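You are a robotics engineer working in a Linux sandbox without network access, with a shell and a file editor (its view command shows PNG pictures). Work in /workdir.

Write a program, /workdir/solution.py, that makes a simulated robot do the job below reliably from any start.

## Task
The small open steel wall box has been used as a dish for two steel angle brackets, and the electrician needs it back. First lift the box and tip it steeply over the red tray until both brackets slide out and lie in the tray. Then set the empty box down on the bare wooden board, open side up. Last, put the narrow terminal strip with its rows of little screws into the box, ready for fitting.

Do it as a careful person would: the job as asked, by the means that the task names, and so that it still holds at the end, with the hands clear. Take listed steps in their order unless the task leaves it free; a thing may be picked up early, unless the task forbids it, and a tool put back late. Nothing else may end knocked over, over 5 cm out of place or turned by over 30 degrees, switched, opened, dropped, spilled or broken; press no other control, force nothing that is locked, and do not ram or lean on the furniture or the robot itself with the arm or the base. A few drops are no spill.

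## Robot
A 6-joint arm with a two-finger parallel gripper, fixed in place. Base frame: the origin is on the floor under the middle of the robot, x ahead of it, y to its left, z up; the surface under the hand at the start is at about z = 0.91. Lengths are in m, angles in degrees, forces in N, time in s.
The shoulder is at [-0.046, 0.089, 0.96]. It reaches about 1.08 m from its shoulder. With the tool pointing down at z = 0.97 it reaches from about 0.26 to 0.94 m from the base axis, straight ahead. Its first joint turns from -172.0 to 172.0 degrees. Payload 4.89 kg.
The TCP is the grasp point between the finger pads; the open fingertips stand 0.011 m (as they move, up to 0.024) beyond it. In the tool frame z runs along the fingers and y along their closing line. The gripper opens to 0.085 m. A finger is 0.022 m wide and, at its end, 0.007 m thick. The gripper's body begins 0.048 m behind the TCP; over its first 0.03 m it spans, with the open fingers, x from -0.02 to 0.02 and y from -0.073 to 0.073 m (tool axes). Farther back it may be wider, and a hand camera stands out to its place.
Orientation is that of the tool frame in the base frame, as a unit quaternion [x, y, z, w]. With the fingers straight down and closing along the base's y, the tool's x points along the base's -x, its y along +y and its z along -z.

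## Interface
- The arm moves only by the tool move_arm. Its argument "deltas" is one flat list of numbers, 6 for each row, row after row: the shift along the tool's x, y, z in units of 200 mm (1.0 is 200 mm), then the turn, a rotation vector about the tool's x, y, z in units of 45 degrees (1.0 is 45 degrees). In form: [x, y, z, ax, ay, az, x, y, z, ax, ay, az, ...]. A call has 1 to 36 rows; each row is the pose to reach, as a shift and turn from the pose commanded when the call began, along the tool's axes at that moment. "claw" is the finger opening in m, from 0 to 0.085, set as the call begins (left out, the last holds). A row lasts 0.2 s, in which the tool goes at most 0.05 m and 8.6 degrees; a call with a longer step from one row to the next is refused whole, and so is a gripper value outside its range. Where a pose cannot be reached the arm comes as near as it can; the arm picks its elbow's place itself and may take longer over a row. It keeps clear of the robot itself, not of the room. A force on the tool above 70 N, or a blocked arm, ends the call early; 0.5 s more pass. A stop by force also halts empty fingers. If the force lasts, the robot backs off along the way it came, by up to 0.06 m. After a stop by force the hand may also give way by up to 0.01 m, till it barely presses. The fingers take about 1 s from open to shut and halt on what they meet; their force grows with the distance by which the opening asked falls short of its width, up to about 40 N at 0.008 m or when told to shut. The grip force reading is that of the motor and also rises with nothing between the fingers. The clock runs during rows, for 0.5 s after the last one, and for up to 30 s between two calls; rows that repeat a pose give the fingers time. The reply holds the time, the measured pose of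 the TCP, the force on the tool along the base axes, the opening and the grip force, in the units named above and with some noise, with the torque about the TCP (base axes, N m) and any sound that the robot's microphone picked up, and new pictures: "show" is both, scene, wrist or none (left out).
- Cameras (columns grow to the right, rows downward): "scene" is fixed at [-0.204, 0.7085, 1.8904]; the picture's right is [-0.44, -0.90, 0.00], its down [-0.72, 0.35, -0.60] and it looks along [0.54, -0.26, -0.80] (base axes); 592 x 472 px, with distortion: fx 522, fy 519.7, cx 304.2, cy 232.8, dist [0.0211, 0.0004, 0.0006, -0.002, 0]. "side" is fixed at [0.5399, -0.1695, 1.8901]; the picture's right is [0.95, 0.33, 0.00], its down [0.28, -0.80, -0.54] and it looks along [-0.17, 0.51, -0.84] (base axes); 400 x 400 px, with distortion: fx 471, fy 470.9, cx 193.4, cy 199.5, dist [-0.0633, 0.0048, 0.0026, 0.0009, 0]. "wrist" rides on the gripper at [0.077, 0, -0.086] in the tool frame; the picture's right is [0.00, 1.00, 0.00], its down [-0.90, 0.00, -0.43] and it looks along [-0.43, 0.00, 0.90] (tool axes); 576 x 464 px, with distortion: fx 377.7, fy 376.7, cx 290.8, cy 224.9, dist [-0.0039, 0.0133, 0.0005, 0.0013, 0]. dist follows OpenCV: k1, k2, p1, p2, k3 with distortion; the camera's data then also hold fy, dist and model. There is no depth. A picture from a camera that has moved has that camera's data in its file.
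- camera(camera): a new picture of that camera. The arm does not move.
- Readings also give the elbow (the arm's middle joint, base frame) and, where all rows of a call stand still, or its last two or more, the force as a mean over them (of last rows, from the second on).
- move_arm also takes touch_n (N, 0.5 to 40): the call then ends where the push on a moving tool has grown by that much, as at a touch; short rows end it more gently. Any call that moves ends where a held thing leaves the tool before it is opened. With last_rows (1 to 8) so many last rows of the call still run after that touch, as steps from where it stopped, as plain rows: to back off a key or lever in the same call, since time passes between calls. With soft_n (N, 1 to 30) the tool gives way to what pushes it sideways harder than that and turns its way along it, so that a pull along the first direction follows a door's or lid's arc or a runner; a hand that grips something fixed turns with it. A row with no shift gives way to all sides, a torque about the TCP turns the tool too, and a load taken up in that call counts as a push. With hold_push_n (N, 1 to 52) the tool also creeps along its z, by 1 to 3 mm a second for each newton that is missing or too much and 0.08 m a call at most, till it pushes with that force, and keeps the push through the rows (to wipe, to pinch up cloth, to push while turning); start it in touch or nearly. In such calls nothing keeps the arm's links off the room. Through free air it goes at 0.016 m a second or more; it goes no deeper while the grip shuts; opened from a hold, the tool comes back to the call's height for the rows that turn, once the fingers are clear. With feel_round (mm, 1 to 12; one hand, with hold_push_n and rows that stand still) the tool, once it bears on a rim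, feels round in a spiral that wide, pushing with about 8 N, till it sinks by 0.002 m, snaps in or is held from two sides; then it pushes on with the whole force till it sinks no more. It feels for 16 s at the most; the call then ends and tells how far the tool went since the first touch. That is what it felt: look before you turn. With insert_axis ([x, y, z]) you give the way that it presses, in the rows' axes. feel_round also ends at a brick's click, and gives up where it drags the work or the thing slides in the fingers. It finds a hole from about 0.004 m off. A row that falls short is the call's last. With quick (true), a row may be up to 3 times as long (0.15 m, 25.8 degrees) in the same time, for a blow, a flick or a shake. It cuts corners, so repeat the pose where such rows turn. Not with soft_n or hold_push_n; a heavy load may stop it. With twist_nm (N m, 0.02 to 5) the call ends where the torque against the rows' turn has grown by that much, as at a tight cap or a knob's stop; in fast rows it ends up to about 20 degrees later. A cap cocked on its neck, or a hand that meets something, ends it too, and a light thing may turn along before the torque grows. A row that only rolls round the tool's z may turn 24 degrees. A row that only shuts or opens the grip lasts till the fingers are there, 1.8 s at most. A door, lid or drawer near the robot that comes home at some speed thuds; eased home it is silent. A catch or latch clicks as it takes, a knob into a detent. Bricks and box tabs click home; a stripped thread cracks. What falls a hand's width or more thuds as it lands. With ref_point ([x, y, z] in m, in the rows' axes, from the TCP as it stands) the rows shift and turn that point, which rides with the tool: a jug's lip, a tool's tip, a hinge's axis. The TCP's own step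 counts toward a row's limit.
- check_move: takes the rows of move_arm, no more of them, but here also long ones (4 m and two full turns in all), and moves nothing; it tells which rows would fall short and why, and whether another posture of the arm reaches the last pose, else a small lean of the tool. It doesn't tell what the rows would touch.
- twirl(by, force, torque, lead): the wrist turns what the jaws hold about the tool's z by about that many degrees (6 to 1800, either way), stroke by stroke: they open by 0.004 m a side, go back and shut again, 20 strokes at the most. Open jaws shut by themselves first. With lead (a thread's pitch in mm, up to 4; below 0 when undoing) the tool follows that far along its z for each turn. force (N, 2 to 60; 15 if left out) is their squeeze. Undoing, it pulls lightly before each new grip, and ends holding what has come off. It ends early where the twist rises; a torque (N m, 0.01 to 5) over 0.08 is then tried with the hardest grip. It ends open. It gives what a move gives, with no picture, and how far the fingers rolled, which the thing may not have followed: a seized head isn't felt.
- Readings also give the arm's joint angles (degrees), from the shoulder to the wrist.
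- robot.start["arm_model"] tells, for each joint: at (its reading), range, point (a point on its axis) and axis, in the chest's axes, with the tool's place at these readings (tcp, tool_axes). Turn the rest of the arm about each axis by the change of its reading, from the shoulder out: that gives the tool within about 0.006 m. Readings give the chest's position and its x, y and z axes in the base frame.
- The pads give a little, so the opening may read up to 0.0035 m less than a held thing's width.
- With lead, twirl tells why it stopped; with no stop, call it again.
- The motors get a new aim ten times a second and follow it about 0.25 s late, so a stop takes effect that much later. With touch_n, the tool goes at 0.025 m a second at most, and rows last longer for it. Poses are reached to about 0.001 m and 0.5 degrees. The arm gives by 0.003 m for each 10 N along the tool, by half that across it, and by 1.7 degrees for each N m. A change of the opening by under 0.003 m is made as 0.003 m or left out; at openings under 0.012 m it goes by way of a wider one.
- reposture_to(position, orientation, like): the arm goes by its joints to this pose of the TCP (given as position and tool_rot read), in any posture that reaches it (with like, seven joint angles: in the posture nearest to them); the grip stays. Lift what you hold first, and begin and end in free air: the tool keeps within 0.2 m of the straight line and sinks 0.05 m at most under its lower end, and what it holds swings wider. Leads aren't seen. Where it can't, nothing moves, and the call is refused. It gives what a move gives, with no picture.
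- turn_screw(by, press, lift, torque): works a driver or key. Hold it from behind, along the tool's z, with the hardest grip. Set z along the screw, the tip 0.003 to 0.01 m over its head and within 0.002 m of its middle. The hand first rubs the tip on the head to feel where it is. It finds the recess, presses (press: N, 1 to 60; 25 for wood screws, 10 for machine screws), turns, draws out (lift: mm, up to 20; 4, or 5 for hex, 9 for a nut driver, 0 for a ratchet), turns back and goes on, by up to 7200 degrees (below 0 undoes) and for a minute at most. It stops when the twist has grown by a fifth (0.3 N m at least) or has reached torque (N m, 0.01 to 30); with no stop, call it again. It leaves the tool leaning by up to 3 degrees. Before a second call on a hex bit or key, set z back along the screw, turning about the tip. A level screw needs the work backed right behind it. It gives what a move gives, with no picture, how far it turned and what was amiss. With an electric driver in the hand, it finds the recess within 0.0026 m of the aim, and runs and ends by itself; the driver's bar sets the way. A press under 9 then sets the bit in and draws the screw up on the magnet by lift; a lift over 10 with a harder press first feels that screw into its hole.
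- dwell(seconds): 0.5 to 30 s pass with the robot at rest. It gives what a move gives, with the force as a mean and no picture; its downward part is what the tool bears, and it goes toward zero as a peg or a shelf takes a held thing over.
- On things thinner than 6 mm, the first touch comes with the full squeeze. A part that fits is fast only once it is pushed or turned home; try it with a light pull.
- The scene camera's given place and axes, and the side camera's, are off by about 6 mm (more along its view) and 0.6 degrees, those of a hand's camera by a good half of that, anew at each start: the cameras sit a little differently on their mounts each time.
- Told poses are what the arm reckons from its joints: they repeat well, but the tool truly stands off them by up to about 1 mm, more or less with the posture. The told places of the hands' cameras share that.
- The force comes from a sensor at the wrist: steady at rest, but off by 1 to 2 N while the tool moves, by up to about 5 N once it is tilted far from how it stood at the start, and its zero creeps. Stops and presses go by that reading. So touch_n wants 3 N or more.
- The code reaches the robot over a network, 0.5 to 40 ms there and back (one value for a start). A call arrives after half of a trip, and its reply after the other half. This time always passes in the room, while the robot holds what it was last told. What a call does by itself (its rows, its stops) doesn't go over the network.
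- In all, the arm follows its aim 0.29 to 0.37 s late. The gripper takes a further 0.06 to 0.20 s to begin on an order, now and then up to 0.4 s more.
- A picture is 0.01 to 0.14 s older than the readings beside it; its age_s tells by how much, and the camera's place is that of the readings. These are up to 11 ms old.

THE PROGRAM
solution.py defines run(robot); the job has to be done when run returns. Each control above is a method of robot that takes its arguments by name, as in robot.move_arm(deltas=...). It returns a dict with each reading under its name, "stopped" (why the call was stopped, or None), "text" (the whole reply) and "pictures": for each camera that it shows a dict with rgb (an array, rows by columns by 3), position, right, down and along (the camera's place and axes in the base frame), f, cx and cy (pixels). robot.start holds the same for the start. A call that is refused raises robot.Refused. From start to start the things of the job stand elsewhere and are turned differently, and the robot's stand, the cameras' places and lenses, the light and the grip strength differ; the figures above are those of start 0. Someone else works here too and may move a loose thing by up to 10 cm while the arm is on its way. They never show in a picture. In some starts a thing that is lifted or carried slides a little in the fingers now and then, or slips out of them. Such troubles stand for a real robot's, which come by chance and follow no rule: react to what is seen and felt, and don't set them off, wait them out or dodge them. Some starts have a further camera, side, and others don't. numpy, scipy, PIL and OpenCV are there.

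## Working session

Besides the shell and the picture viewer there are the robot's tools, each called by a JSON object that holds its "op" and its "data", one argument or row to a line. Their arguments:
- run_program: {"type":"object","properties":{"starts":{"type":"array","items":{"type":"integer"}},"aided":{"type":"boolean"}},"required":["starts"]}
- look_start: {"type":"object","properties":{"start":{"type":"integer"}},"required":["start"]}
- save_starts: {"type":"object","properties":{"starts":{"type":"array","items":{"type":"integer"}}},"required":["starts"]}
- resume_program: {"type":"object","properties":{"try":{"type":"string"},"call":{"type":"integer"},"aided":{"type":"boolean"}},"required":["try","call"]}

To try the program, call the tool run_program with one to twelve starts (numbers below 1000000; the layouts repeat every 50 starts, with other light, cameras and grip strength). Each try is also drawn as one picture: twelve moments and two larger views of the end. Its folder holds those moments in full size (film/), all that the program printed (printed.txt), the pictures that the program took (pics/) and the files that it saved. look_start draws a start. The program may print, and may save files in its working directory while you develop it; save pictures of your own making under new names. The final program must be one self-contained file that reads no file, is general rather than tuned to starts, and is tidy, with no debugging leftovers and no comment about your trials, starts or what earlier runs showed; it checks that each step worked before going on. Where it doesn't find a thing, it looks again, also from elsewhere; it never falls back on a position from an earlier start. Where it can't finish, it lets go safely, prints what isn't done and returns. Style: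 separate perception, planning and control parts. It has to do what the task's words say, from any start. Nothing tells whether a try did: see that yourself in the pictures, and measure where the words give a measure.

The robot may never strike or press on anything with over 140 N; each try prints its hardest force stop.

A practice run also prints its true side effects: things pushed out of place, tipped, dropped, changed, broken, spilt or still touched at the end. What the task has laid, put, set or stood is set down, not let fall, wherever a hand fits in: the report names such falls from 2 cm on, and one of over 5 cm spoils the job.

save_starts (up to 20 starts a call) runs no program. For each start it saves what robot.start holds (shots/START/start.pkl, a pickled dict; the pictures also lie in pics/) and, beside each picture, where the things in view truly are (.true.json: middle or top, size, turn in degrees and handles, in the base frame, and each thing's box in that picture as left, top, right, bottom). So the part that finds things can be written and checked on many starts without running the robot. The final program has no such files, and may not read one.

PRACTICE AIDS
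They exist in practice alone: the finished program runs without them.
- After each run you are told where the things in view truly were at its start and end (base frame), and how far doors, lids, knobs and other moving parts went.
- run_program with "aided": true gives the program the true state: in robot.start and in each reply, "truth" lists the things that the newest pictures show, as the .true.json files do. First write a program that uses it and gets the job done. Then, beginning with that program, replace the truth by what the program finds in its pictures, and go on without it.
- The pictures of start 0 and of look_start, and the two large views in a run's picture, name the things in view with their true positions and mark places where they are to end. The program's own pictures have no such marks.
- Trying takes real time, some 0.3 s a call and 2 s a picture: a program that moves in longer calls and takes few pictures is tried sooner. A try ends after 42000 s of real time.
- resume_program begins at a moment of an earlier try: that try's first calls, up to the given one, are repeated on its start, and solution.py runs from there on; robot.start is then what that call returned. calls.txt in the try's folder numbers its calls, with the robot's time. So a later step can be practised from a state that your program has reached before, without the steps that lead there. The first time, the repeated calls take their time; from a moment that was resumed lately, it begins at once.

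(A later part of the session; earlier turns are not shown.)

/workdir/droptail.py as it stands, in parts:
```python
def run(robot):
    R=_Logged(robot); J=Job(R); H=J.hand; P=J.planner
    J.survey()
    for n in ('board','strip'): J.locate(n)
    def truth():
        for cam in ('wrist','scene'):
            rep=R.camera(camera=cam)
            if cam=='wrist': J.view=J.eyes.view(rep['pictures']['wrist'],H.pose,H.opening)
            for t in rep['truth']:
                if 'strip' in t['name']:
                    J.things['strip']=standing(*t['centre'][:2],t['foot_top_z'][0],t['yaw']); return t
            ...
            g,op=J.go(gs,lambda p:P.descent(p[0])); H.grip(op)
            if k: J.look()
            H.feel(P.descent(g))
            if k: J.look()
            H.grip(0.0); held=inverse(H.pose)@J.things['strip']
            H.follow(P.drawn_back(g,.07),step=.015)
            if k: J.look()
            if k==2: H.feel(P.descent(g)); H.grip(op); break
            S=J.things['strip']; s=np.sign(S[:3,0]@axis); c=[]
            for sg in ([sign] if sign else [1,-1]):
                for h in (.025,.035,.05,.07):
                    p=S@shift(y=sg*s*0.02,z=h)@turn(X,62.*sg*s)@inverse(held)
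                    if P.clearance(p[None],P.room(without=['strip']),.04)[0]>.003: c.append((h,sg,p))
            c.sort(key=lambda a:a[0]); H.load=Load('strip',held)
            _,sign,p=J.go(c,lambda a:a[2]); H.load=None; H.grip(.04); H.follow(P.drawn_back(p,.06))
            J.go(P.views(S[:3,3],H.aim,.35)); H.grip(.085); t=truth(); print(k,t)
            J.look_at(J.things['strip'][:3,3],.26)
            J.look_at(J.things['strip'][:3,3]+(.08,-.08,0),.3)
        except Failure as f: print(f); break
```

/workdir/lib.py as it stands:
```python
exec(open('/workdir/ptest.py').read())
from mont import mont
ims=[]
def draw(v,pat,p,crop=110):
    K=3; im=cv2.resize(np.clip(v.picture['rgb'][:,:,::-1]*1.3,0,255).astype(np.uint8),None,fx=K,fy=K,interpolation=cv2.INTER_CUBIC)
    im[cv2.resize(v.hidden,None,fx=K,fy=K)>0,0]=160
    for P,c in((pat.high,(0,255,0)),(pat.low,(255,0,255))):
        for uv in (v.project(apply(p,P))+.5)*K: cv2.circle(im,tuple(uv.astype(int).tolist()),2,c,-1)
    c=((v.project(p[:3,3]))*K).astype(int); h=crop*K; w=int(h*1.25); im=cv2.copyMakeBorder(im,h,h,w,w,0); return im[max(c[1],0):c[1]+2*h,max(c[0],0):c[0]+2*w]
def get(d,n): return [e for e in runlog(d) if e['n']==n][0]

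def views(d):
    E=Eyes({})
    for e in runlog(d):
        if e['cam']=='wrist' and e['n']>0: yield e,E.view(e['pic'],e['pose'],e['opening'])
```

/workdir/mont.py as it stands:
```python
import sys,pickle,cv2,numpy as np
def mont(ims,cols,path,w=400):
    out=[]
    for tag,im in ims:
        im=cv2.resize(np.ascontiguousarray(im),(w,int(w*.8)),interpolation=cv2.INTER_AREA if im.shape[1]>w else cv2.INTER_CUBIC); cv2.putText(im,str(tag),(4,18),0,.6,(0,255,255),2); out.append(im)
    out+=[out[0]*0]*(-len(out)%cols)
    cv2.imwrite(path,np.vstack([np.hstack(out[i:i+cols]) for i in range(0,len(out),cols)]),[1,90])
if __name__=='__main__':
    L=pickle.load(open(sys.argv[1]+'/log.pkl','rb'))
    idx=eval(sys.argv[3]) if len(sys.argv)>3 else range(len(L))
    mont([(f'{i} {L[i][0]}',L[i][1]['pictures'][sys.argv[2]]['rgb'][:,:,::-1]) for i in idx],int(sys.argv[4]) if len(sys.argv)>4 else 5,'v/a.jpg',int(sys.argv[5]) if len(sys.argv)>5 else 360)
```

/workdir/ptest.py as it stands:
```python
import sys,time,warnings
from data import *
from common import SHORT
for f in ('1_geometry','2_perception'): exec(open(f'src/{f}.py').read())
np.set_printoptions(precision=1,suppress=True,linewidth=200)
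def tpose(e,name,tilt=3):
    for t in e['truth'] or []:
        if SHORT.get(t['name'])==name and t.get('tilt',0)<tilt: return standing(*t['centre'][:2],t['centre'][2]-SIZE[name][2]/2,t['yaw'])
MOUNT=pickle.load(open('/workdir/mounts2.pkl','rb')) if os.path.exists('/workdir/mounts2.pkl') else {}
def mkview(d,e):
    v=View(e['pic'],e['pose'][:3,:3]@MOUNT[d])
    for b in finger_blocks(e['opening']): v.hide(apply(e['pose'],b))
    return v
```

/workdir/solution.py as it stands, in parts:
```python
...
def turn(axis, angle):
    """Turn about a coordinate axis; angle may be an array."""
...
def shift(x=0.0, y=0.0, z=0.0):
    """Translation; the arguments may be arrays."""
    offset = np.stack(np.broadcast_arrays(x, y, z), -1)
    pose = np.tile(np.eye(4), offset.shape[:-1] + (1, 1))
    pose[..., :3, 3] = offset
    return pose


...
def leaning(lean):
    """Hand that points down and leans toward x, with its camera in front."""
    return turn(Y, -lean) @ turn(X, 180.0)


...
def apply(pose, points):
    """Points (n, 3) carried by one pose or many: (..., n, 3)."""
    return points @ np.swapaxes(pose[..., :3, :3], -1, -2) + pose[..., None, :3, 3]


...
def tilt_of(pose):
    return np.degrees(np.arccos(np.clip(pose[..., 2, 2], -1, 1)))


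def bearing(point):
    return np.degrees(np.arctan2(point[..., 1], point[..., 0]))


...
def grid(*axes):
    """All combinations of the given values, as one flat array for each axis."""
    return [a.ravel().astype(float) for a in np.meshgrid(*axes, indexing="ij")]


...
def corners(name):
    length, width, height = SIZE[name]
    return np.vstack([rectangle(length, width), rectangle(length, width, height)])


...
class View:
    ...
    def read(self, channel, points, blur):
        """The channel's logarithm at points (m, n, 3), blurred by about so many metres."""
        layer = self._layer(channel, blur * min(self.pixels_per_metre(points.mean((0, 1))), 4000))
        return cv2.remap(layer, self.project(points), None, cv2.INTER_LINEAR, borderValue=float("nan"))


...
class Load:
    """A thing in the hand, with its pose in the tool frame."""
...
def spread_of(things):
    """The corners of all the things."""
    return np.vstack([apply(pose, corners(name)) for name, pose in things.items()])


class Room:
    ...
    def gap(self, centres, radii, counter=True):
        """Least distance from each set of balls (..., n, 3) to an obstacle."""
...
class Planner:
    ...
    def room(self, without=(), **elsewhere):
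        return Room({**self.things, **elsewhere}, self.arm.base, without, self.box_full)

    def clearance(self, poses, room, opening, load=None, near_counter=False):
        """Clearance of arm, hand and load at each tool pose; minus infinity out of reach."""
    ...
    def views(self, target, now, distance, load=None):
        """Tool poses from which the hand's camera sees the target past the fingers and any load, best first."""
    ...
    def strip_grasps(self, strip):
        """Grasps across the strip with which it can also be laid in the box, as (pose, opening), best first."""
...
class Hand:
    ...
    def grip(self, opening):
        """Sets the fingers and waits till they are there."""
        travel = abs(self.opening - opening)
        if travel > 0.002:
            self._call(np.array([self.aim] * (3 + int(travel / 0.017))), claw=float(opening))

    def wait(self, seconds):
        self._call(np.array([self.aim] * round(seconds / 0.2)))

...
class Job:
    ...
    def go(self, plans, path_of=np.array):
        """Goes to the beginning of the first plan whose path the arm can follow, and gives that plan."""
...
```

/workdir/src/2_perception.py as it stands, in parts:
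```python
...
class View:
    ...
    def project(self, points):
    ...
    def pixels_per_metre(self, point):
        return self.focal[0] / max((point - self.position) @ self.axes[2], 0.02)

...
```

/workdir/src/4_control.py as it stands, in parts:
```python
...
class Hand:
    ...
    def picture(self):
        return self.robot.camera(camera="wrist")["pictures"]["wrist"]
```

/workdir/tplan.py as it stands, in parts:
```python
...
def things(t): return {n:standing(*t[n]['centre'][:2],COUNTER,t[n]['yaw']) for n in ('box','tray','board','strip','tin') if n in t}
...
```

{"op": "run_program", "data": {
  "starts": [51,52,54,55,56,58,59,60,61,64,65,67],
  "aided": true
}}

```text
start 51: the program crashed; ended at 28 s after 18 calls; force stops 0; side effects: none; picture: runs/015_start51/film.png
truly, at the start (base frame, m): double back box middle [0.58, 0.319, 0.926], turned 0.0 degrees; odds tray middle [0.729, 0.479, 0.94], turned -176.0 degrees; angle bracket middle [0.55, 0.319, 0.934], turned 0.0 degrees; angle bracket middle [0.61, 0.319, 0.934], turned 0.0 degrees; bare skirting sample middle [0.899, 0.105, 0.919], turned -91.0 degrees; terminal strip middle [0.579, 0.219, 0.918], turned 136.0 degrees
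truly, at the end (base frame, m): double back box middle [0.58, 0.319, 0.926], turned 0.0 degrees; odds tray middle [0.729, 0.479, 0.94], turned -176.0 degrees; angle bracket middle [0.55, 0.319, 0.934], turned 0.0 degrees; angle bracket middle [0.61, 0.319, 0.934], turned 0.0 degrees; bare skirting sample middle [0.899, 0.105, 0.919], turned -91.0 degrees; terminal strip middle [0.579, 0.219, 0.918], turned 136.0 degrees; tin of flux middle [0.72, 0.129, 0.932], turned 0.0 degrees
Traceback (most recent call last):
  File "solution.py", line 1314, in run
    gs=P.strip_grasps(J.things['strip']); H.grip(gs[0][1])
                                                 ~~^^^
IndexError: list index out of range

start 52: the program crashed; ended at 25 s after 21 calls; force stops 0; side effects: none; picture: runs/015_start52/film.png
truly, at the start (base frame, m): double back box middle [0.45, 0.492, 0.926], turned 45.0 degrees; odds tray middle [0.494, 0.829, 0.94], turned 160.0 degrees; angle bracket middle [0.429, 0.471, 0.934], turned 45.0 degrees; angle bracket middle [0.471, 0.513, 0.934], turned 45.0 degrees; bare skirting sample middle [0.721, 0.664, 0.919], turned 26.0 degrees; terminal strip middle [0.568, 0.409, 0.918], turned -80.0 degrees
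truly, at the end (base frame, m): double back box middle [0.45, 0.492, 0.926], turned 45.0 degrees; odds tray middle [0.494, 0.829, 0.94], turned 160.0 degrees; angle bracket middle [0.429, 0.471, 0.934], turned 45.0 degrees; angle bracket middle [0.471, 0.513, 0.934], turned 45.0 degrees; bare skirting sample middle [0.721, 0.664, 0.919], turned 26.0 degrees; terminal strip middle [0.568, 0.409, 0.918], turned -80.0 degrees; tin of flux middle [0.683, 0.457, 0.932], turned 45.0 degrees; oven mode dial middle [0.689, 0.167, 0.809], turned to 0.0 degrees (shut 0.0, open 270.0); far top drawer middle [0.533, 0.651, 0.759], slid to 0.0 (shut 0.0, open 0.42)
truly, parts that move: far top drawer slides from 0 (shut) to 420 (open) mm: 0 at the start, 0 to 0 on the way, 0 at the end; oven mode dial turns from 0 (shut) to 270 (open) degrees: 0 at the start, 0 to 0 on the way, 0 at the end
Traceback (most recent call last):
  File "solution.py", line 1314, in run
    gs=P.strip_grasps(J.things['strip']); H.grip(gs[0][1])
                                                 ~~^^^
IndexError: list index out of range

start 54: the program crashed; ended at 27 s after 24 calls; force stops 0; side effects: none; picture: runs/015_start54/film.png
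truly, at the start (base frame, m): double back box middle [0.504, 0.616, 0.926], turned 45.0 degrees; odds tray middle [0.393, 0.918, 0.94], turned 80.0 degrees; angle bracket middle [0.482, 0.595, 0.934], turned 45.0 degrees; angle bracket middle [0.525, 0.638, 0.934], turned 45.0 degrees; bare skirting sample middle [0.726, 0.788, 0.919], turned 31.0 degrees; terminal strip middle [0.451, 0.428, 0.918], turned 101.0 degrees
truly, at the end (base frame, m): double back box middle [0.504, 0.616, 0.926], turned 45.0 degrees; odds tray middle [0.393, 0.918, 0.94], turned 80.0 degrees; angle bracket middle [0.482, 0.595, 0.934], turned 45.0 degrees; angle bracket middle [0.525, 0.638, 0.934], turned 45.0 degrees; bare skirting sample middle [0.726, 0.788, 0.919], turned 31.0 degrees; terminal strip middle [0.451, 0.428, 0.918], turned 101.0 degrees; oven mode dial middle [0.654, 0.203, 0.809], turned to 0.0 degrees (shut 0.0, open 270.0); tin of flux middle [0.737, 0.581, 0.932], turned 45.0 degrees; far top drawer middle [0.497, 0.686, 0.759], slid to 0.0 (shut 0.0, open 0.42)
truly, parts that move: far top drawer slides from 0 (shut) to 420 (open) mm: 0 at the start, 0 to 0 on the way, 0 at the end; oven mode dial turns from 0 (shut) to 270 (open) degrees: 0 at the start, 0 to 0 on the way, 0 at the end
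Traceback (most recent call last):
  File "solution.py", line 1314, in run
    gs=P.strip_grasps(J.things['strip']); H.grip(gs[0][1])
                                                 ~~^^^
IndexError: list index out of range

start 55: the program crashed; ended at 33 s after 24 calls; force stops 0; side effects: none; picture: runs/015_start55/film.png
truly, at the start (base frame, m): double back box middle [0.54, 0.493, 0.926], turned 45.0 degrees; odds tray middle [0.352, 0.743, 0.94], turned -40.0 degrees; angle bracket middle [0.518, 0.472, 0.934], turned 45.0 degrees; angle bracket middle [0.561, 0.514, 0.934], turned 45.0 degrees; bare skirting sample middle [0.705, 0.647, 0.919], turned -65.0 degrees; terminal strip middle [0.644, 0.415, 0.918], turned 44.0 degrees
truly, at the end (base frame, m): double back box middle [0.54, 0.493, 0.926], turned 45.0 degrees; odds tray middle [0.352, 0.743, 0.94], turned -40.0 degrees; angle bracket middle [0.518, 0.472, 0.934], turned 45.0 degrees; angle bracket middle [0.561, 0.514, 0.934], turned 45.0 degrees; bare skirting sample middle [0.705, 0.647, 0.919], turned -65.0 degrees; terminal strip middle [0.644, 0.415, 0.918], turned 44.0 degrees; tin of flux middle [0.773, 0.457, 0.932], turned 45.0 degrees
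Traceback (most recent call last):
  File "solution.py", line 1314, in run
    gs=P.strip_grasps(J.things['strip']); H.grip(gs[0][1])
                                                 ~~^^^
IndexError: list index out of range

start 56: the program crashed; ended at 24 s after 16 calls; force stops 0; side effects: none; picture: runs/015_start56/film.png
truly, at the start (base frame, m): double back box middle [0.62, -0.365, 0.926], turned -45.0 degrees; odds tray middle [0.745, -0.078, 0.94], turned -82.0 degrees; angle bracket middle [0.599, -0.344, 0.934], turned -45.0 degrees; angle bracket middle [0.642, -0.387, 0.934], turned -45.0 degrees; bare skirting sample middle [0.884, -0.476, 0.919], turned -34.0 degrees; terminal strip middle [0.409, -0.382, 0.918], turned -97.0 degrees
truly, at the end (base frame, m): double back box middle [0.62, -0.365, 0.926], turned -45.0 degrees; odds tray middle [0.745, -0.078, 0.94], turned -82.0 degrees; angle bracket middle [0.599, -0.344, 0.934], turned -45.0 degrees; angle bracket middle [0.642, -0.387, 0.934], turned -45.0 degrees; bare skirting sample middle [0.884, -0.476, 0.919], turned -34.0 degrees; terminal strip middle [0.409, -0.382, 0.918], turned -97.0 degrees; oven mode dial middle [0.168, -0.477, 0.809], turned to 0.0 degrees (shut 0.0, open 270.0); tin of flux middle [0.585, -0.599, 0.932], turned -45.0 degrees; far top drawer middle [0.651, -0.32, 0.759], slid to 0.0 (shut 0.0, open 0.42)
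truly, parts that move: far top drawer slides from 0 (shut) to 420 (open) mm: 0 at the start, 0 to 0 on the way, 0 at the end; oven mode dial turns from 0 (shut) to 270 (open) degrees: 0 at the start, 0 to 0 on the way, 0 at the end
Traceback (most recent call last):
  File "solution.py", line 1314, in run
    gs=P.strip_grasps(J.things['strip']); H.grip(gs[0][1])
                                                 ~~^^^
IndexError: list index out of range

start 58: the program crashed; ended at 33 s after 21 calls; force stops 0; side effects: none; picture: runs/015_start58/film.png
truly, at the start (base frame, m): double back box middle [0.428, -0.314, 0.926], turned -45.0 degrees; odds tray middle [0.692, -0.379, 0.94], turned 128.0 degrees; angle bracket middle [0.407, -0.293, 0.934], turned -45.0 degrees; angle bracket middle [0.449, -0.336, 0.934], turned -45.0 degrees; bare skirting sample middle [0.571, -0.64, 0.919], turned 46.0 degrees; terminal strip middle [0.282, -0.373, 0.918], turned -113.0 degrees; tin of flux middle [0.393, -0.548, 0.932], turned -45.0 degrees
truly, at the end (base frame, m): double back box middle [0.428, -0.314, 0.926], turned -45.0 degrees; odds tray middle [0.692, -0.379, 0.94], turned 128.0 degrees; angle bracket middle [0.407, -0.293, 0.934], turned -45.0 degrees; angle bracket middle [0.449, -0.336, 0.934], turned -45.0 degrees; bare skirting sample middle [0.571, -0.64, 0.919], turned 46.0 degrees; terminal strip middle [0.282, -0.373, 0.918], turned -113.0 degrees; tin of flux middle [0.393, -0.548, 0.932], turned -45.0 degrees; far top drawer middle [0.509, -0.32, 0.759], slid to 0.0 (shut 0.0, open 0.42)
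truly, parts that move: far top drawer slides from 0 (shut) to 420 (open) mm: 0 at the start, 0 to 0 on the way, 0 at the end
Traceback (most recent call last):
  File "solution.py", line 1314, in run
    gs=P.strip_grasps(J.things['strip']); H.grip(gs[0][1])
                                                 ~~^^^
IndexError: list index out of range

start 59: the program crashed; ended at 29 s after 24 calls; force stops 0; side effects: none; picture: runs/015_start59/film.png
truly, at the start (base frame, m): double back box middle [0.532, 0.501, 0.926], turned 45.0 degrees; odds tray middle [0.528, 0.905, 0.94], turned -138.0 degrees; angle bracket middle [0.511, 0.479, 0.934], turned 45.0 degrees; angle bracket middle [0.553, 0.522, 0.934], turned 45.0 degrees; bare skirting sample middle [0.748, 0.773, 0.919], turned 153.0 degrees; terminal strip middle [0.566, 0.443, 0.918], turned 46.0 degrees
truly, at the end (base frame, m): double back box middle [0.532, 0.501, 0.926], turned 45.0 degrees; odds tray middle [0.528, 0.905, 0.94], turned -138.0 degrees; angle bracket middle [0.511, 0.479, 0.934], turned 45.0 degrees; angle bracket middle [0.553, 0.522, 0.934], turned 45.0 degrees; bare skirting sample middle [0.748, 0.773, 0.919], turned 153.0 degrees; terminal strip middle [0.566, 0.443, 0.918], turned 46.0 degrees; tin of flux middle [0.765, 0.465, 0.932], turned 45.0 degrees; far top drawer middle [0.533, 0.651, 0.759], slid to 0.0 (shut 0.0, open 0.42)
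truly, parts that move: far top drawer slides from 0 (shut) to 420 (open) mm: 0 at the start, 0 to 0 on the way, 0 at the end
Traceback (most recent call last):
  File "solution.py", line 1314, in run
    gs=P.strip_grasps(J.things['strip']); H.grip(gs[0][1])
                                                 ~~^^^
IndexError: list index out of range

start 60: the program crashed; ended at 20 s after 15 calls; force stops 0; side effects: none; picture: runs/015_start60/film.png
truly, at the start (base frame, m): double back box middle [0.62, 0.591, 0.926], turned 45.0 degrees; odds tray middle [0.569, 0.848, 0.94], turned -119.0 degrees; angle bracket middle [0.598, 0.57, 0.934], turned 45.0 degrees; angle bracket middle [0.641, 0.612, 0.934], turned 45.0 degrees; bare skirting sample middle [0.825, 0.711, 0.919], turned 66.0 degrees; terminal strip middle [0.571, 0.374, 0.918], turned -61.0 degrees
truly, at the end (base frame, m): double back box middle [0.62, 0.591, 0.926], turned 45.0 degrees; odds tray middle [0.569, 0.848, 0.94], turned -119.0 degrees; angle bracket middle [0.598, 0.57, 0.934], turned 45.0 degrees; angle bracket middle [0.641, 0.612, 0.934], turned 45.0 degrees; bare skirting sample middle [0.825, 0.711, 0.919], turned 66.0 degrees; terminal strip middle [0.571, 0.374, 0.918], turned -61.0 degrees; oven mode dial middle [0.725, 0.132, 0.809], turned to 0.0 degrees (shut 0.0, open 270.0); far top drawer middle [0.568, 0.615, 0.759], slid to 0.0 (shut 0.0, open 0.42); tin of flux middle [0.853, 0.556, 0.932], turned 45.0 degrees
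truly, parts that move: far top drawer slides from 0 (shut) to 420 (open) mm: 0 at the start, 0 to 0 on the way, 0 at the end; oven mode dial turns from 0 (shut) to 270 (open) degrees: 0 at the start, 0 to 0 on the way, 0 at the end
Traceback (most recent call last):
  File "solution.py", line 1314, in run
    gs=P.strip_grasps(J.things['strip']); H.grip(gs[0][1])
                                                 ~~^^^
IndexError: list index out of range

start 61: the program crashed; ended at 26 s after 19 calls; force stops 0; side effects: none; picture: runs/015_start61/film.png
truly, at the start (base frame, m): double back box middle [0.356, -0.323, 0.926], turned -45.0 degrees; odds tray middle [0.69, -0.266, 0.94], turned -112.0 degrees; angle bracket middle [0.335, -0.302, 0.934], turned -45.0 degrees; angle bracket middle [0.377, -0.344, 0.934], turned -45.0 degrees; bare skirting sample middle [0.591, -0.626, 0.919], turned -42.0 degrees; terminal strip middle [0.266, -0.406, 0.918], turned -64.0 degrees; tin of flux middle [0.321, -0.556, 0.932], turned -45.0 degrees
truly, at the end (base frame, m): double back box middle [0.356, -0.323, 0.926], turned -45.0 degrees; odds tray middle [0.69, -0.266, 0.94], turned -112.0 degrees; angle bracket middle [0.335, -0.302, 0.934], turned -45.0 degrees; angle bracket middle [0.377, -0.344, 0.934], turned -45.0 degrees; bare skirting sample middle [0.591, -0.626, 0.919], turned -42.0 degrees; terminal strip middle [0.266, -0.406, 0.918], turned -64.0 degrees; tin of flux middle [0.321, -0.556, 0.932], turned -45.0 degrees; oven mode dial middle [0.026, -0.477, 0.809], turned to 0.0 degrees (shut 0.0, open 270.0); far top drawer middle [0.509, -0.32, 0.759], slid to 0.0 (shut 0.0, open 0.42)
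truly, parts that move: far top drawer slides from 0 (shut) to 420 (open) mm: 0 at the start, 0 to 0 on the way, 0 at the end; oven mode dial turns from 0 (shut) to 270 (open) degrees: 0 at the start, 0 to 0 on the way, 0 at the end
Traceback (most recent call last):
  File "solution.py", line 1314, in run
    gs=P.strip_grasps(J.things['strip']); H.grip(gs[0][1])
                                                 ~~^^^
IndexError: list index out of range

start 64: the program crashed; ended at 21 s after 15 calls; force stops 0; side effects: none; picture: runs/015_start64/film.png
truly, at the start (base frame, m): double back box middle [0.406, 0.59, 0.926], turned 45.0 degrees; odds tray middle [0.289, 0.73, 0.94], turned 41.0 degrees; angle bracket middle [0.385, 0.568, 0.934], turned 45.0 degrees; angle bracket middle [0.427, 0.611, 0.934], turned 45.0 degrees; bare skirting sample middle [0.606, 0.682, 0.919], turned -141.0 degrees; terminal strip middle [0.525, 0.495, 0.918], turned 166.0 degrees
truly, at the end (base frame, m): double back box middle [0.406, 0.59, 0.926], turned 45.0 degrees; odds tray middle [0.289, 0.73, 0.94], turned 41.0 degrees; angle bracket middle [0.385, 0.568, 0.934], turned 45.0 degrees; angle bracket middle [0.427, 0.611, 0.934], turned 45.0 degrees; bare skirting sample middle [0.606, 0.682, 0.919], turned -141.0 degrees; terminal strip middle [0.525, 0.495, 0.918], turned 166.0 degrees; tin of flux middle [0.639, 0.554, 0.932], turned 45.0 degrees
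Traceback (most recent call last):
  File "solution.py", line 1314, in run
    gs=P.strip_grasps(J.things['strip']); H.grip(gs[0][1])
                                                 ~~^^^
IndexError: list index out of range

start 65: the program crashed; ended at 35 s after 24 calls; force stops 0; side effects: none; picture: runs/015_start65/film.png
truly, at the start (base frame, m): double back box middle [0.547, 0.485, 0.926], turned 45.0 degrees; odds tray middle [0.345, 0.783, 0.94], turned 2.0 degrees; angle bracket middle [0.526, 0.464, 0.934], turned 45.0 degrees; angle bracket middle [0.569, 0.506, 0.934], turned 45.0 degrees; bare skirting sample middle [0.81, 0.695, 0.919], turned 72.0 degrees; terminal strip middle [0.603, 0.423, 0.918], turned -124.0 degrees
truly, at the end (base frame, m): double back box middle [0.547, 0.485, 0.926], turned 45.0 degrees; odds tray middle [0.345, 0.783, 0.94], turned 2.0 degrees; angle bracket middle [0.526, 0.464, 0.934], turned 45.0 degrees; angle bracket middle [0.569, 0.506, 0.934], turned 45.0 degrees; bare skirting sample middle [0.81, 0.695, 0.919], turned 72.0 degrees; terminal strip middle [0.603, 0.423, 0.918], turned -124.0 degrees; tin of flux middle [0.781, 0.45, 0.932], turned 45.0 degrees; oven mode dial middle [0.689, 0.167, 0.809], turned to 0.0 degrees (shut 0.0, open 270.0); far top drawer middle [0.533, 0.651, 0.759], slid to 0.0 (shut 0.0, open 0.42)
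truly, parts that move: far top drawer slides from 0 (shut) to 420 (open) mm: 0 at the start, 0 to 0 on the way, 0 at the end; oven mode dial turns from 0 (shut) to 270 (open) degrees: 0 at the start, 0 to 0 on the way, 0 at the end
Traceback (most recent call last):
  File "solution.py", line 1314, in run
    gs=P.strip_grasps(J.things['strip']); H.grip(gs[0][1])
                                                 ~~^^^
IndexError: list index out of range

start 67: the program crashed; ended at 25 s after 18 calls; force stops 0; side effects: none; picture: runs/015_start67/film.png
truly, at the start (base frame, m): double back box middle [0.53, 0.26, 0.926], turned 0.0 degrees; odds tray middle [0.644, 0.472, 0.94], turned 175.0 degrees; angle bracket middle [0.5, 0.26, 0.934], turned 0.0 degrees; angle bracket middle [0.56, 0.26, 0.934], turned 0.0 degrees; bare skirting sample middle [0.908, 0.305, 0.919], turned -19.0 degrees; terminal strip middle [0.602, 0.069, 0.918], turned 96.0 degrees
truly, at the end (base frame, m): double back box middle [0.53, 0.26, 0.926], turned 0.0 degrees; odds tray middle [0.644, 0.472, 0.94], turned 175.0 degrees; angle bracket middle [0.5, 0.26, 0.934], turned 0.0 degrees; angle bracket middle [0.56, 0.26, 0.934], turned 0.0 degrees; bare skirting sample middle [0.908, 0.305, 0.919], turned -19.0 degrees; terminal strip middle [0.602, 0.069, 0.918], turned 96.0 degrees; tin of flux middle [0.67, 0.07, 0.932], turned 0.0 degrees; oven mode dial middle [0.406, -0.169, 0.809], turned to 0.0 degrees (shut 0.0, open 270.0); far top drawer middle [0.637, 0.284, 0.759], slid to 0.0 (shut 0.0, open 0.42)
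truly, parts that move: far top drawer slides from 0 (shut) to 420 (open) mm: 0 at the start, 0 to 0 on the way, 0 at the end; oven mode dial turns from 0 (shut) to 270 (open) degrees: 0 at the start, 0 to 0 on the way, 0 at the end
Traceback (most recent call last):
  File "solution.py", line 1314, in run
    gs=P.strip_grasps(J.things['strip']); H.grip(gs[0][1])
                                                 ~~^^^
IndexError: list index out of range
```

```bash
cd /workdir; sed -i "s|    J.survey()|    J.survey(); P.strip_places=lambda load:[(H.aim,0.)]|; s|except Failure as f: print(f); break|except Exception as f: print(repr(f)); break|" droptail.py; (cat src/[1-5]*.py devtail.py droptail.py) > solution.py
```

```text
(no output)
```

{"op": "run_program", "data": {
  "starts": [51],
  "aided": true
}}

```text
start 51: the program ran to its end; ended at 114 s after 72 calls; force stops 0; side effects: none; picture: runs/016_start51/film.png
truly, at the start (base frame, m): double back box middle [0.58, 0.319, 0.926], turned 0.0 degrees; odds tray middle [0.729, 0.479, 0.94], turned -176.0 degrees; angle bracket middle [0.55, 0.319, 0.934], turned 0.0 degrees; angle bracket middle [0.61, 0.319, 0.934], turned 0.0 degrees; bare skirting sample middle [0.899, 0.105, 0.919], turned -91.0 degrees; terminal strip middle [0.579, 0.219, 0.918], turned 136.0 degrees
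truly, at the end (base frame, m): double back box middle [0.58, 0.319, 0.926], turned 0.0 degrees; odds tray middle [0.729, 0.479, 0.94], turned -176.0 degrees; angle bracket middle [0.55, 0.319, 0.934], turned 0.0 degrees; angle bracket middle [0.61, 0.319, 0.934], turned 0.0 degrees; bare skirting sample middle [0.899, 0.105, 0.919], turned -91.0 degrees; terminal strip middle [0.549, 0.177, 0.918], turned 145.0 degrees; tin of flux middle [0.72, 0.129, 0.932], turned 0.0 degrees
0 {'name': 'terminal strip', 'centre': [0.561, 0.199, 0.918], 'size': [0.096, 0.02, 0.016], 'yaw': 140.0, 'tilt': 0, 'foot_top_z': [0.91, 0.926]}
1 {'name': 'terminal strip', 'centre': [0.549, 0.178, 0.918], 'size': [0.096, 0.02, 0.016], 'yaw': 145.0, 'tilt': 0, 'foot_top_z': [0.91, 0.926]}
```

```bash
cd /workdir; sed -i "s|for h in (.025,.035,.05,.07)|for h in (.04,.055,.07,.09,.11)|; s|turn(X,62.\*sg\*s)|turn(X,(88. if k==0 else 95.)*sg*s)|; s|for sg in (\[sign\] if sign else \[1,-1\])|for sg in (1,-1)|; s|c.append((h,sg,p))|c.append((h+(sg!=sign),sg,p))|" droptail.py; (cat src/[1-5]*.py devtail.py droptail.py) > solution.py; grep -n "turn(X\|c.append" droptail.py
```

```text
28:                    p=S@shift(y=sg*s*0.02,z=h)@turn(X,(88. if k==0 else 95.)*sg*s)@inverse(held)
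29:                    if P.clearance(p[None],P.room(without=['strip']),.04)[0]>.003: c.append((h+(sg!=sign),sg,p))
```

{"op": "run_program", "data": {
  "starts": [52,56],
  "aided": true
}}

```text
start 52: the program ran to its end; ended at 37 s after 27 calls; force stops 0; side effects: terminals is still touched; picture: runs/017_start52/film.png
truly, at the start (base frame, m): double back box middle [0.45, 0.492, 0.926], turned 45.0 degrees; odds tray middle [0.494, 0.829, 0.94], turned 160.0 degrees; angle bracket middle [0.429, 0.471, 0.934], turned 45.0 degrees; angle bracket middle [0.471, 0.513, 0.934], turned 45.0 degrees; bare skirting sample middle [0.721, 0.664, 0.919], turned 26.0 degrees; terminal strip middle [0.568, 0.409, 0.918], turned -80.0 degrees
truly, at the end (base frame, m): double back box middle [0.45, 0.492, 0.926], turned 45.0 degrees; odds tray middle [0.494, 0.829, 0.94], turned 160.0 degrees; angle bracket middle [0.429, 0.471, 0.934], turned 45.0 degrees; angle bracket middle [0.471, 0.513, 0.934], turned 45.0 degrees; bare skirting sample middle [0.721, 0.664, 0.919], turned 26.0 degrees; terminal strip middle [0.567, 0.41, 0.987], turned -80.0 degrees; tin of flux middle [0.683, 0.457, 0.932], turned 45.0 degrees; oven mode dial middle [0.689, 0.167, 0.809], turned to 0.0 degrees (shut 0.0, open 270.0); far top drawer middle [0.533, 0.651, 0.759], slid to 0.0 (shut 0.0, open 0.42)
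truly, parts that move: far top drawer slides from 0 (shut) to 420 (open) mm: 0 at the start, 0 to 0 on the way, 0 at the end; oven mode dial turns from 0 (shut) to 270 (open) degrees: 0 at the start, 0 to 0 on the way, 0 at the end; far middle drawer slides from 0 (shut) to 420 (open) mm: 0 at the start, 0 to 0 on the way, 0 at the end
NoWay('there is no clear way for the arm')

start 56: the program ran to its end; ended at 79 s after 48 calls; force stops 0; side effects: none; picture: runs/017_start56/film.png
truly, at the start (base frame, m): double back box middle [0.62, -0.365, 0.926], turned -45.0 degrees; odds tray middle [0.745, -0.078, 0.94], turned -82.0 degrees; angle bracket middle [0.599, -0.344, 0.934], turned -45.0 degrees; angle bracket middle [0.642, -0.387, 0.934], turned -45.0 degrees; bare skirting sample middle [0.884, -0.476, 0.919], turned -34.0 degrees; terminal strip middle [0.409, -0.382, 0.918], turned -97.0 degrees
truly, at the end (base frame, m): 
truly, parts that move: far top drawer slides from 0 (shut) to 420 (open) mm: 0 at the start, 0 to 0 on the way, 0 at the end; oven mode dial turns from 0 (shut) to 270 (open) degrees: 0 at the start, 0 to 0 on the way, 0 at the end; far middle drawer slides from 0 (shut) to 420 (open) mm: 0 at the start, 0 to 0 on the way, 0 at the end
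0 None
Dropped('the strip slipped out of the fingers')
```

```bash
cd /workdir; python - <<'E'
s=open('droptail.py').read()
a=s.index("            S=J.things['strip']; s="); b=s.index("            J.go(P.views(S")
s=s[:a]+'''            room=P.room(without=['strip']); hull=cv2.convexHull(spread_of(J.things)[:,:2].astype(np.float32))
            pts=np.column_stack(grid(np.arange(0,1,.02),np.arange(-.8,1,.02),[.915]))
            ins=np.array([cv2.pointPolygonTest(hull,tuple(map(float,p[:2])),True) for p in pts])
            spot=pts[np.argmax(np.minimum(ins+.04,room.gap(pts[:,None],0.,counter=False)))]; S=shift(*spot); c=[]
            H.load=Load('strip',held)
            for h in (.01,.025,.04,.06,.08,.11):
                for veer in (0,15,-15,30,-30):
                    for sg in (1,-1):
                        p=turn(Z,bearing(spot-J.arm.base)+veer)@leaning(45. if k else 75.)@turn(Z,sg*(90. if k else 180.))
                        q=apply(p@held,corners('strip')); p[:3,3]=spot-q.mean(0); p[2,3]=.91+h-q[:,2].min()
                        if P.clearance(p[None],room,.04,H.load)[0]>.004: c.append(p)
            p=J.go(c); H.load=None; H.grip(.04); H.wait(.6)
'''+s[b:]
s=s.replace("gs=P.strip_grasps(J.things['strip']);","gs=P.strip_grasps(J.things['strip']); gs.sort(key=lambda g:not k and tilt_of(g[0])>140);")
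open('droptail.py','w').write(s)
E
(cat src/[1-5]*.py devtail.py droptail.py) > solution.py; python -c "import ast;ast.parse(open('solution.py').read())"
```

```text
(no output)
```

{"op": "run_program", "data": {
  "starts": [52,55],
  "aided": true
}}

```text
start 52: the program ran to its end; ended at 78 s after 53 calls; force stops 0; side effects: none; picture: runs/018_start52/film.png
truly, at the start (base frame, m): double back box middle [0.45, 0.492, 0.926], turned 45.0 degrees; odds tray middle [0.494, 0.829, 0.94], turned 160.0 degrees; angle bracket middle [0.429, 0.471, 0.934], turned 45.0 degrees; angle bracket middle [0.471, 0.513, 0.934], turned 45.0 degrees; bare skirting sample middle [0.721, 0.664, 0.919], turned 26.0 degrees; terminal strip middle [0.568, 0.409, 0.918], turned -80.0 degrees
truly, at the end (base frame, m): double back box middle [0.45, 0.492, 0.926], turned 45.0 degrees; odds tray middle [0.494, 0.829, 0.94], turned 160.0 degrees; angle bracket middle [0.429, 0.471, 0.934], turned 45.0 degrees; angle bracket middle [0.471, 0.513, 0.934], turned 45.0 degrees; bare skirting sample middle [0.721, 0.664, 0.919], turned 26.0 degrees; terminal strip middle [0.467, 0.671, 0.918], turned 55.0 degrees; far top drawer middle [0.533, 0.651, 0.759], slid to 0.0 (shut 0.0, open 0.42); tin of flux middle [0.683, 0.457, 0.932], turned 45.0 degrees; far middle drawer middle [0.533, 0.651, 0.598], slid to 0.0 (shut 0.0, open 0.42)
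truly, parts that move: far top drawer slides from 0 (shut) to 420 (open) mm: 0 at the start, 0 to 0 on the way, 0 at the end; oven mode dial turns from 0 (shut) to 270 (open) degrees: 0 at the start, 0 to 0 on the way, 0 at the end; far middle drawer slides from 0 (shut) to 420 (open) mm: 0 at the start, 0 to 0 on the way, 0 at the end
0 {'name': 'terminal strip', 'centre': [0.395, 0.59, 0.92], 'size': [0.096, 0.02, 0.016], 'yaw': -113.0, 'tilt': 105, 'foot_top_z': [0.908, 0.931]}
Dropped('the strip slipped out of the fingers')

start 55: the program ran to its end; ended at 52 s after 32 calls; force stops 0; side effects: none; picture: runs/018_start55/film.png
truly, at the start (base frame, m): double back box middle [0.54, 0.493, 0.926], turned 45.0 degrees; odds tray middle [0.352, 0.743, 0.94], turned -40.0 degrees; angle bracket middle [0.518, 0.472, 0.934], turned 45.0 degrees; angle bracket middle [0.561, 0.514, 0.934], turned 45.0 degrees; bare skirting sample middle [0.705, 0.647, 0.919], turned -65.0 degrees; terminal strip middle [0.644, 0.415, 0.918], turned 44.0 degrees
truly, at the end (base frame, m): double back box middle [0.54, 0.493, 0.926], turned 45.0 degrees; odds tray middle [0.352, 0.743, 0.94], turned -40.0 degrees; angle bracket middle [0.518, 0.472, 0.934], turned 45.0 degrees; angle bracket middle [0.561, 0.514, 0.934], turned 45.0 degrees; bare skirting sample middle [0.705, 0.647, 0.919], turned -65.0 degrees; terminal strip middle [0.701, 0.401, 0.918], turned 46.0 degrees; tin of flux middle [0.773, 0.457, 0.932], turned 45.0 degrees
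truly, parts that move: far middle drawer slides from 0 (shut) to 420 (open) mm: 0 at the start, 0 to 0 on the way, 0 at the end
Dropped('the strip slipped out of the fingers')
```

```bash
cd /workdir; for d in runs/018_start52 runs/018_start55 runs/017_start56; do grep -v "find\|survey\|locate" $d/trace.txt | tail -14 | cut -c1-170; echo; done
```

```text
#37 look_at/go t=56.9 cpu=6 p=[0.3638, 0.5348, 1.0514] op=0.0851 F=[-1.0, -0.3, 0.0]   
#38 look_at picture
#40 look_at/go t=58.4 cpu=6 p=[0.4309, 0.4556, 1.0903] op=0.0851 F=[-1.3, -0.2, 0.0]   
#41 look_at picture
#42  t=61.0 cpu=7 p=[0.4309, 0.4561, 1.0904] op=0.0445 F=[-1.0, -0.5, -0.2] {'claw': 0.044}  
#44 go t=62.9 cpu=7 p=[0.3932, 0.5868, 0.986] op=0.0445 F=[-1.1, -0.5, 0.0]   
#45  picture
#46  t=66.1 cpu=7 p=[0.3935, 0.5862, 0.9363] op=0.0445 F=[-1.2, -0.4, 0.3] {'touch_n': 4.0}  
#47  picture
#48  t=68.3 cpu=7 p=[0.3939, 0.5863, 0.9362] op=0.016 F=[-0.8, -0.3, 0.5] {'claw': 0.0}  
#49  t=69.9 cpu=7 p=[0.3939, 0.5863, 1.0061] op=0.016 F=[-1.0, -0.7, 0.1]   
#50  picture
#52 go t=75.3 cpu=7 p=[0.4091, 0.6163, 1.0054] op=0.016 F=[-1.3, -0.8, 0.4]   
#53 go t=78.0 cpu=7 p=[0.4152, 0.6297, 1.005] op=0.0 F=[-1.6, -0.8, 0.3]  stopped in row 11: the held thing left the tool; the command 

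#0  t=0.0 cpu=0 p=[0.2477, 0.2995, 1.3465] op=0.0851 F=[0.0, 0.0, 0.0]   
#25  t=35.8 cpu=13 p=[0.5964, 0.3809, 1.0528] op=0.0439 F=[0.8, -0.1, 1.2] {'claw': 0.044}  
#27 go t=37.2 cpu=13 p=[0.6387, 0.4091, 0.9864] op=0.0439 F=[-0.4, -0.3, 2.2]   
#28  t=40.5 cpu=13 p=[0.6385, 0.4093, 0.9363] op=0.0439 F=[0.5, -0.4, 1.4] {'touch_n': 4.0}  
#29  t=42.8 cpu=13 p=[0.6385, 0.4094, 0.9363] op=0.0 F=[0.5, -0.4, 1.2] {'claw': 0.0}  
#30  t=44.5 cpu=13 p=[0.6389, 0.4095, 1.0058] op=0.0 F=[0.7, 0.3, 0.4]   
#32 go t=51.8 cpu=13 p=[0.6235, 0.4078, 1.0142] op=0.0 F=[-1.0, -0.6, 1.6]   

#31  picture
#33 look_at/go t=56.2 cpu=5 p=[0.3476, -0.3615, 1.0531] op=0.0853 F=[-0.1, 0.2, 0.7]   
#34 look_at picture
#36 look_at/go t=58.4 cpu=5 p=[0.441, -0.4095, 1.0925] op=0.0853 F=[-0.2, 0.2, 0.2]   
#37 look_at picture
#38  t=61.2 cpu=6 p=[0.4409, -0.4098, 1.0924] op=0.0444 F=[-0.1, 0.4, 0.0] {'claw': 0.044}  
#40 go t=66.5 cpu=6 p=[0.4082, -0.3806, 0.988] op=0.0444 F=[0.3, -0.1, 0.8]   
#41  picture
#42  t=69.8 cpu=6 p=[0.4081, -0.3808, 0.9381] op=0.0444 F=[0.5, 0.7, 1.1] {'touch_n': 4.0}  
#43  picture
#44  t=72.4 cpu=6 p=[0.4081, -0.3808, 0.9382] op=0.0 F=[0.3, 0.5, 1.2] {'claw': 0.0}  
#45  t=74.0 cpu=6 p=[0.408, -0.3805, 1.0083] op=0.0 F=[0.3, 0.4, 0.4]   
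#46  picture
#48 go t=79.1 cpu=6 p=[0.4163, -0.3822, 0.9971] op=0.0 F=[-0.6, 0.5, 0.9]   
```

```bash
cd /workdir; cat > t16.py <<'E'
exec(open('lib.py').read())
for d,lo,hi in (('runs/010_start27',79,97),('runs/018_start52',33,51)):
  for e,v in views(d):
    t=[t for t in e['truth'] or [] if 'strip' in t['name']]
    if lo<=e['n']<=hi and t:
        c=(v.project(np.array(t[0]['centre']))).astype(int); h=int(v.pixels_per_metre(np.array(t[0]['centre']))*.062); w=int(h*1.25); im=cv2.copyMakeBorder(v.picture['rgb'][:,:,::-1],h,h,w,w,0)
        ims.append((e['n'],im[max(c[1],0):c[1]+2*h,max(c[0],0):c[0]+2*w]))
print(len(ims)); mont(ims[:16],4,'v/a.jpg',380)
E
python t16.py
```

```text
12
```

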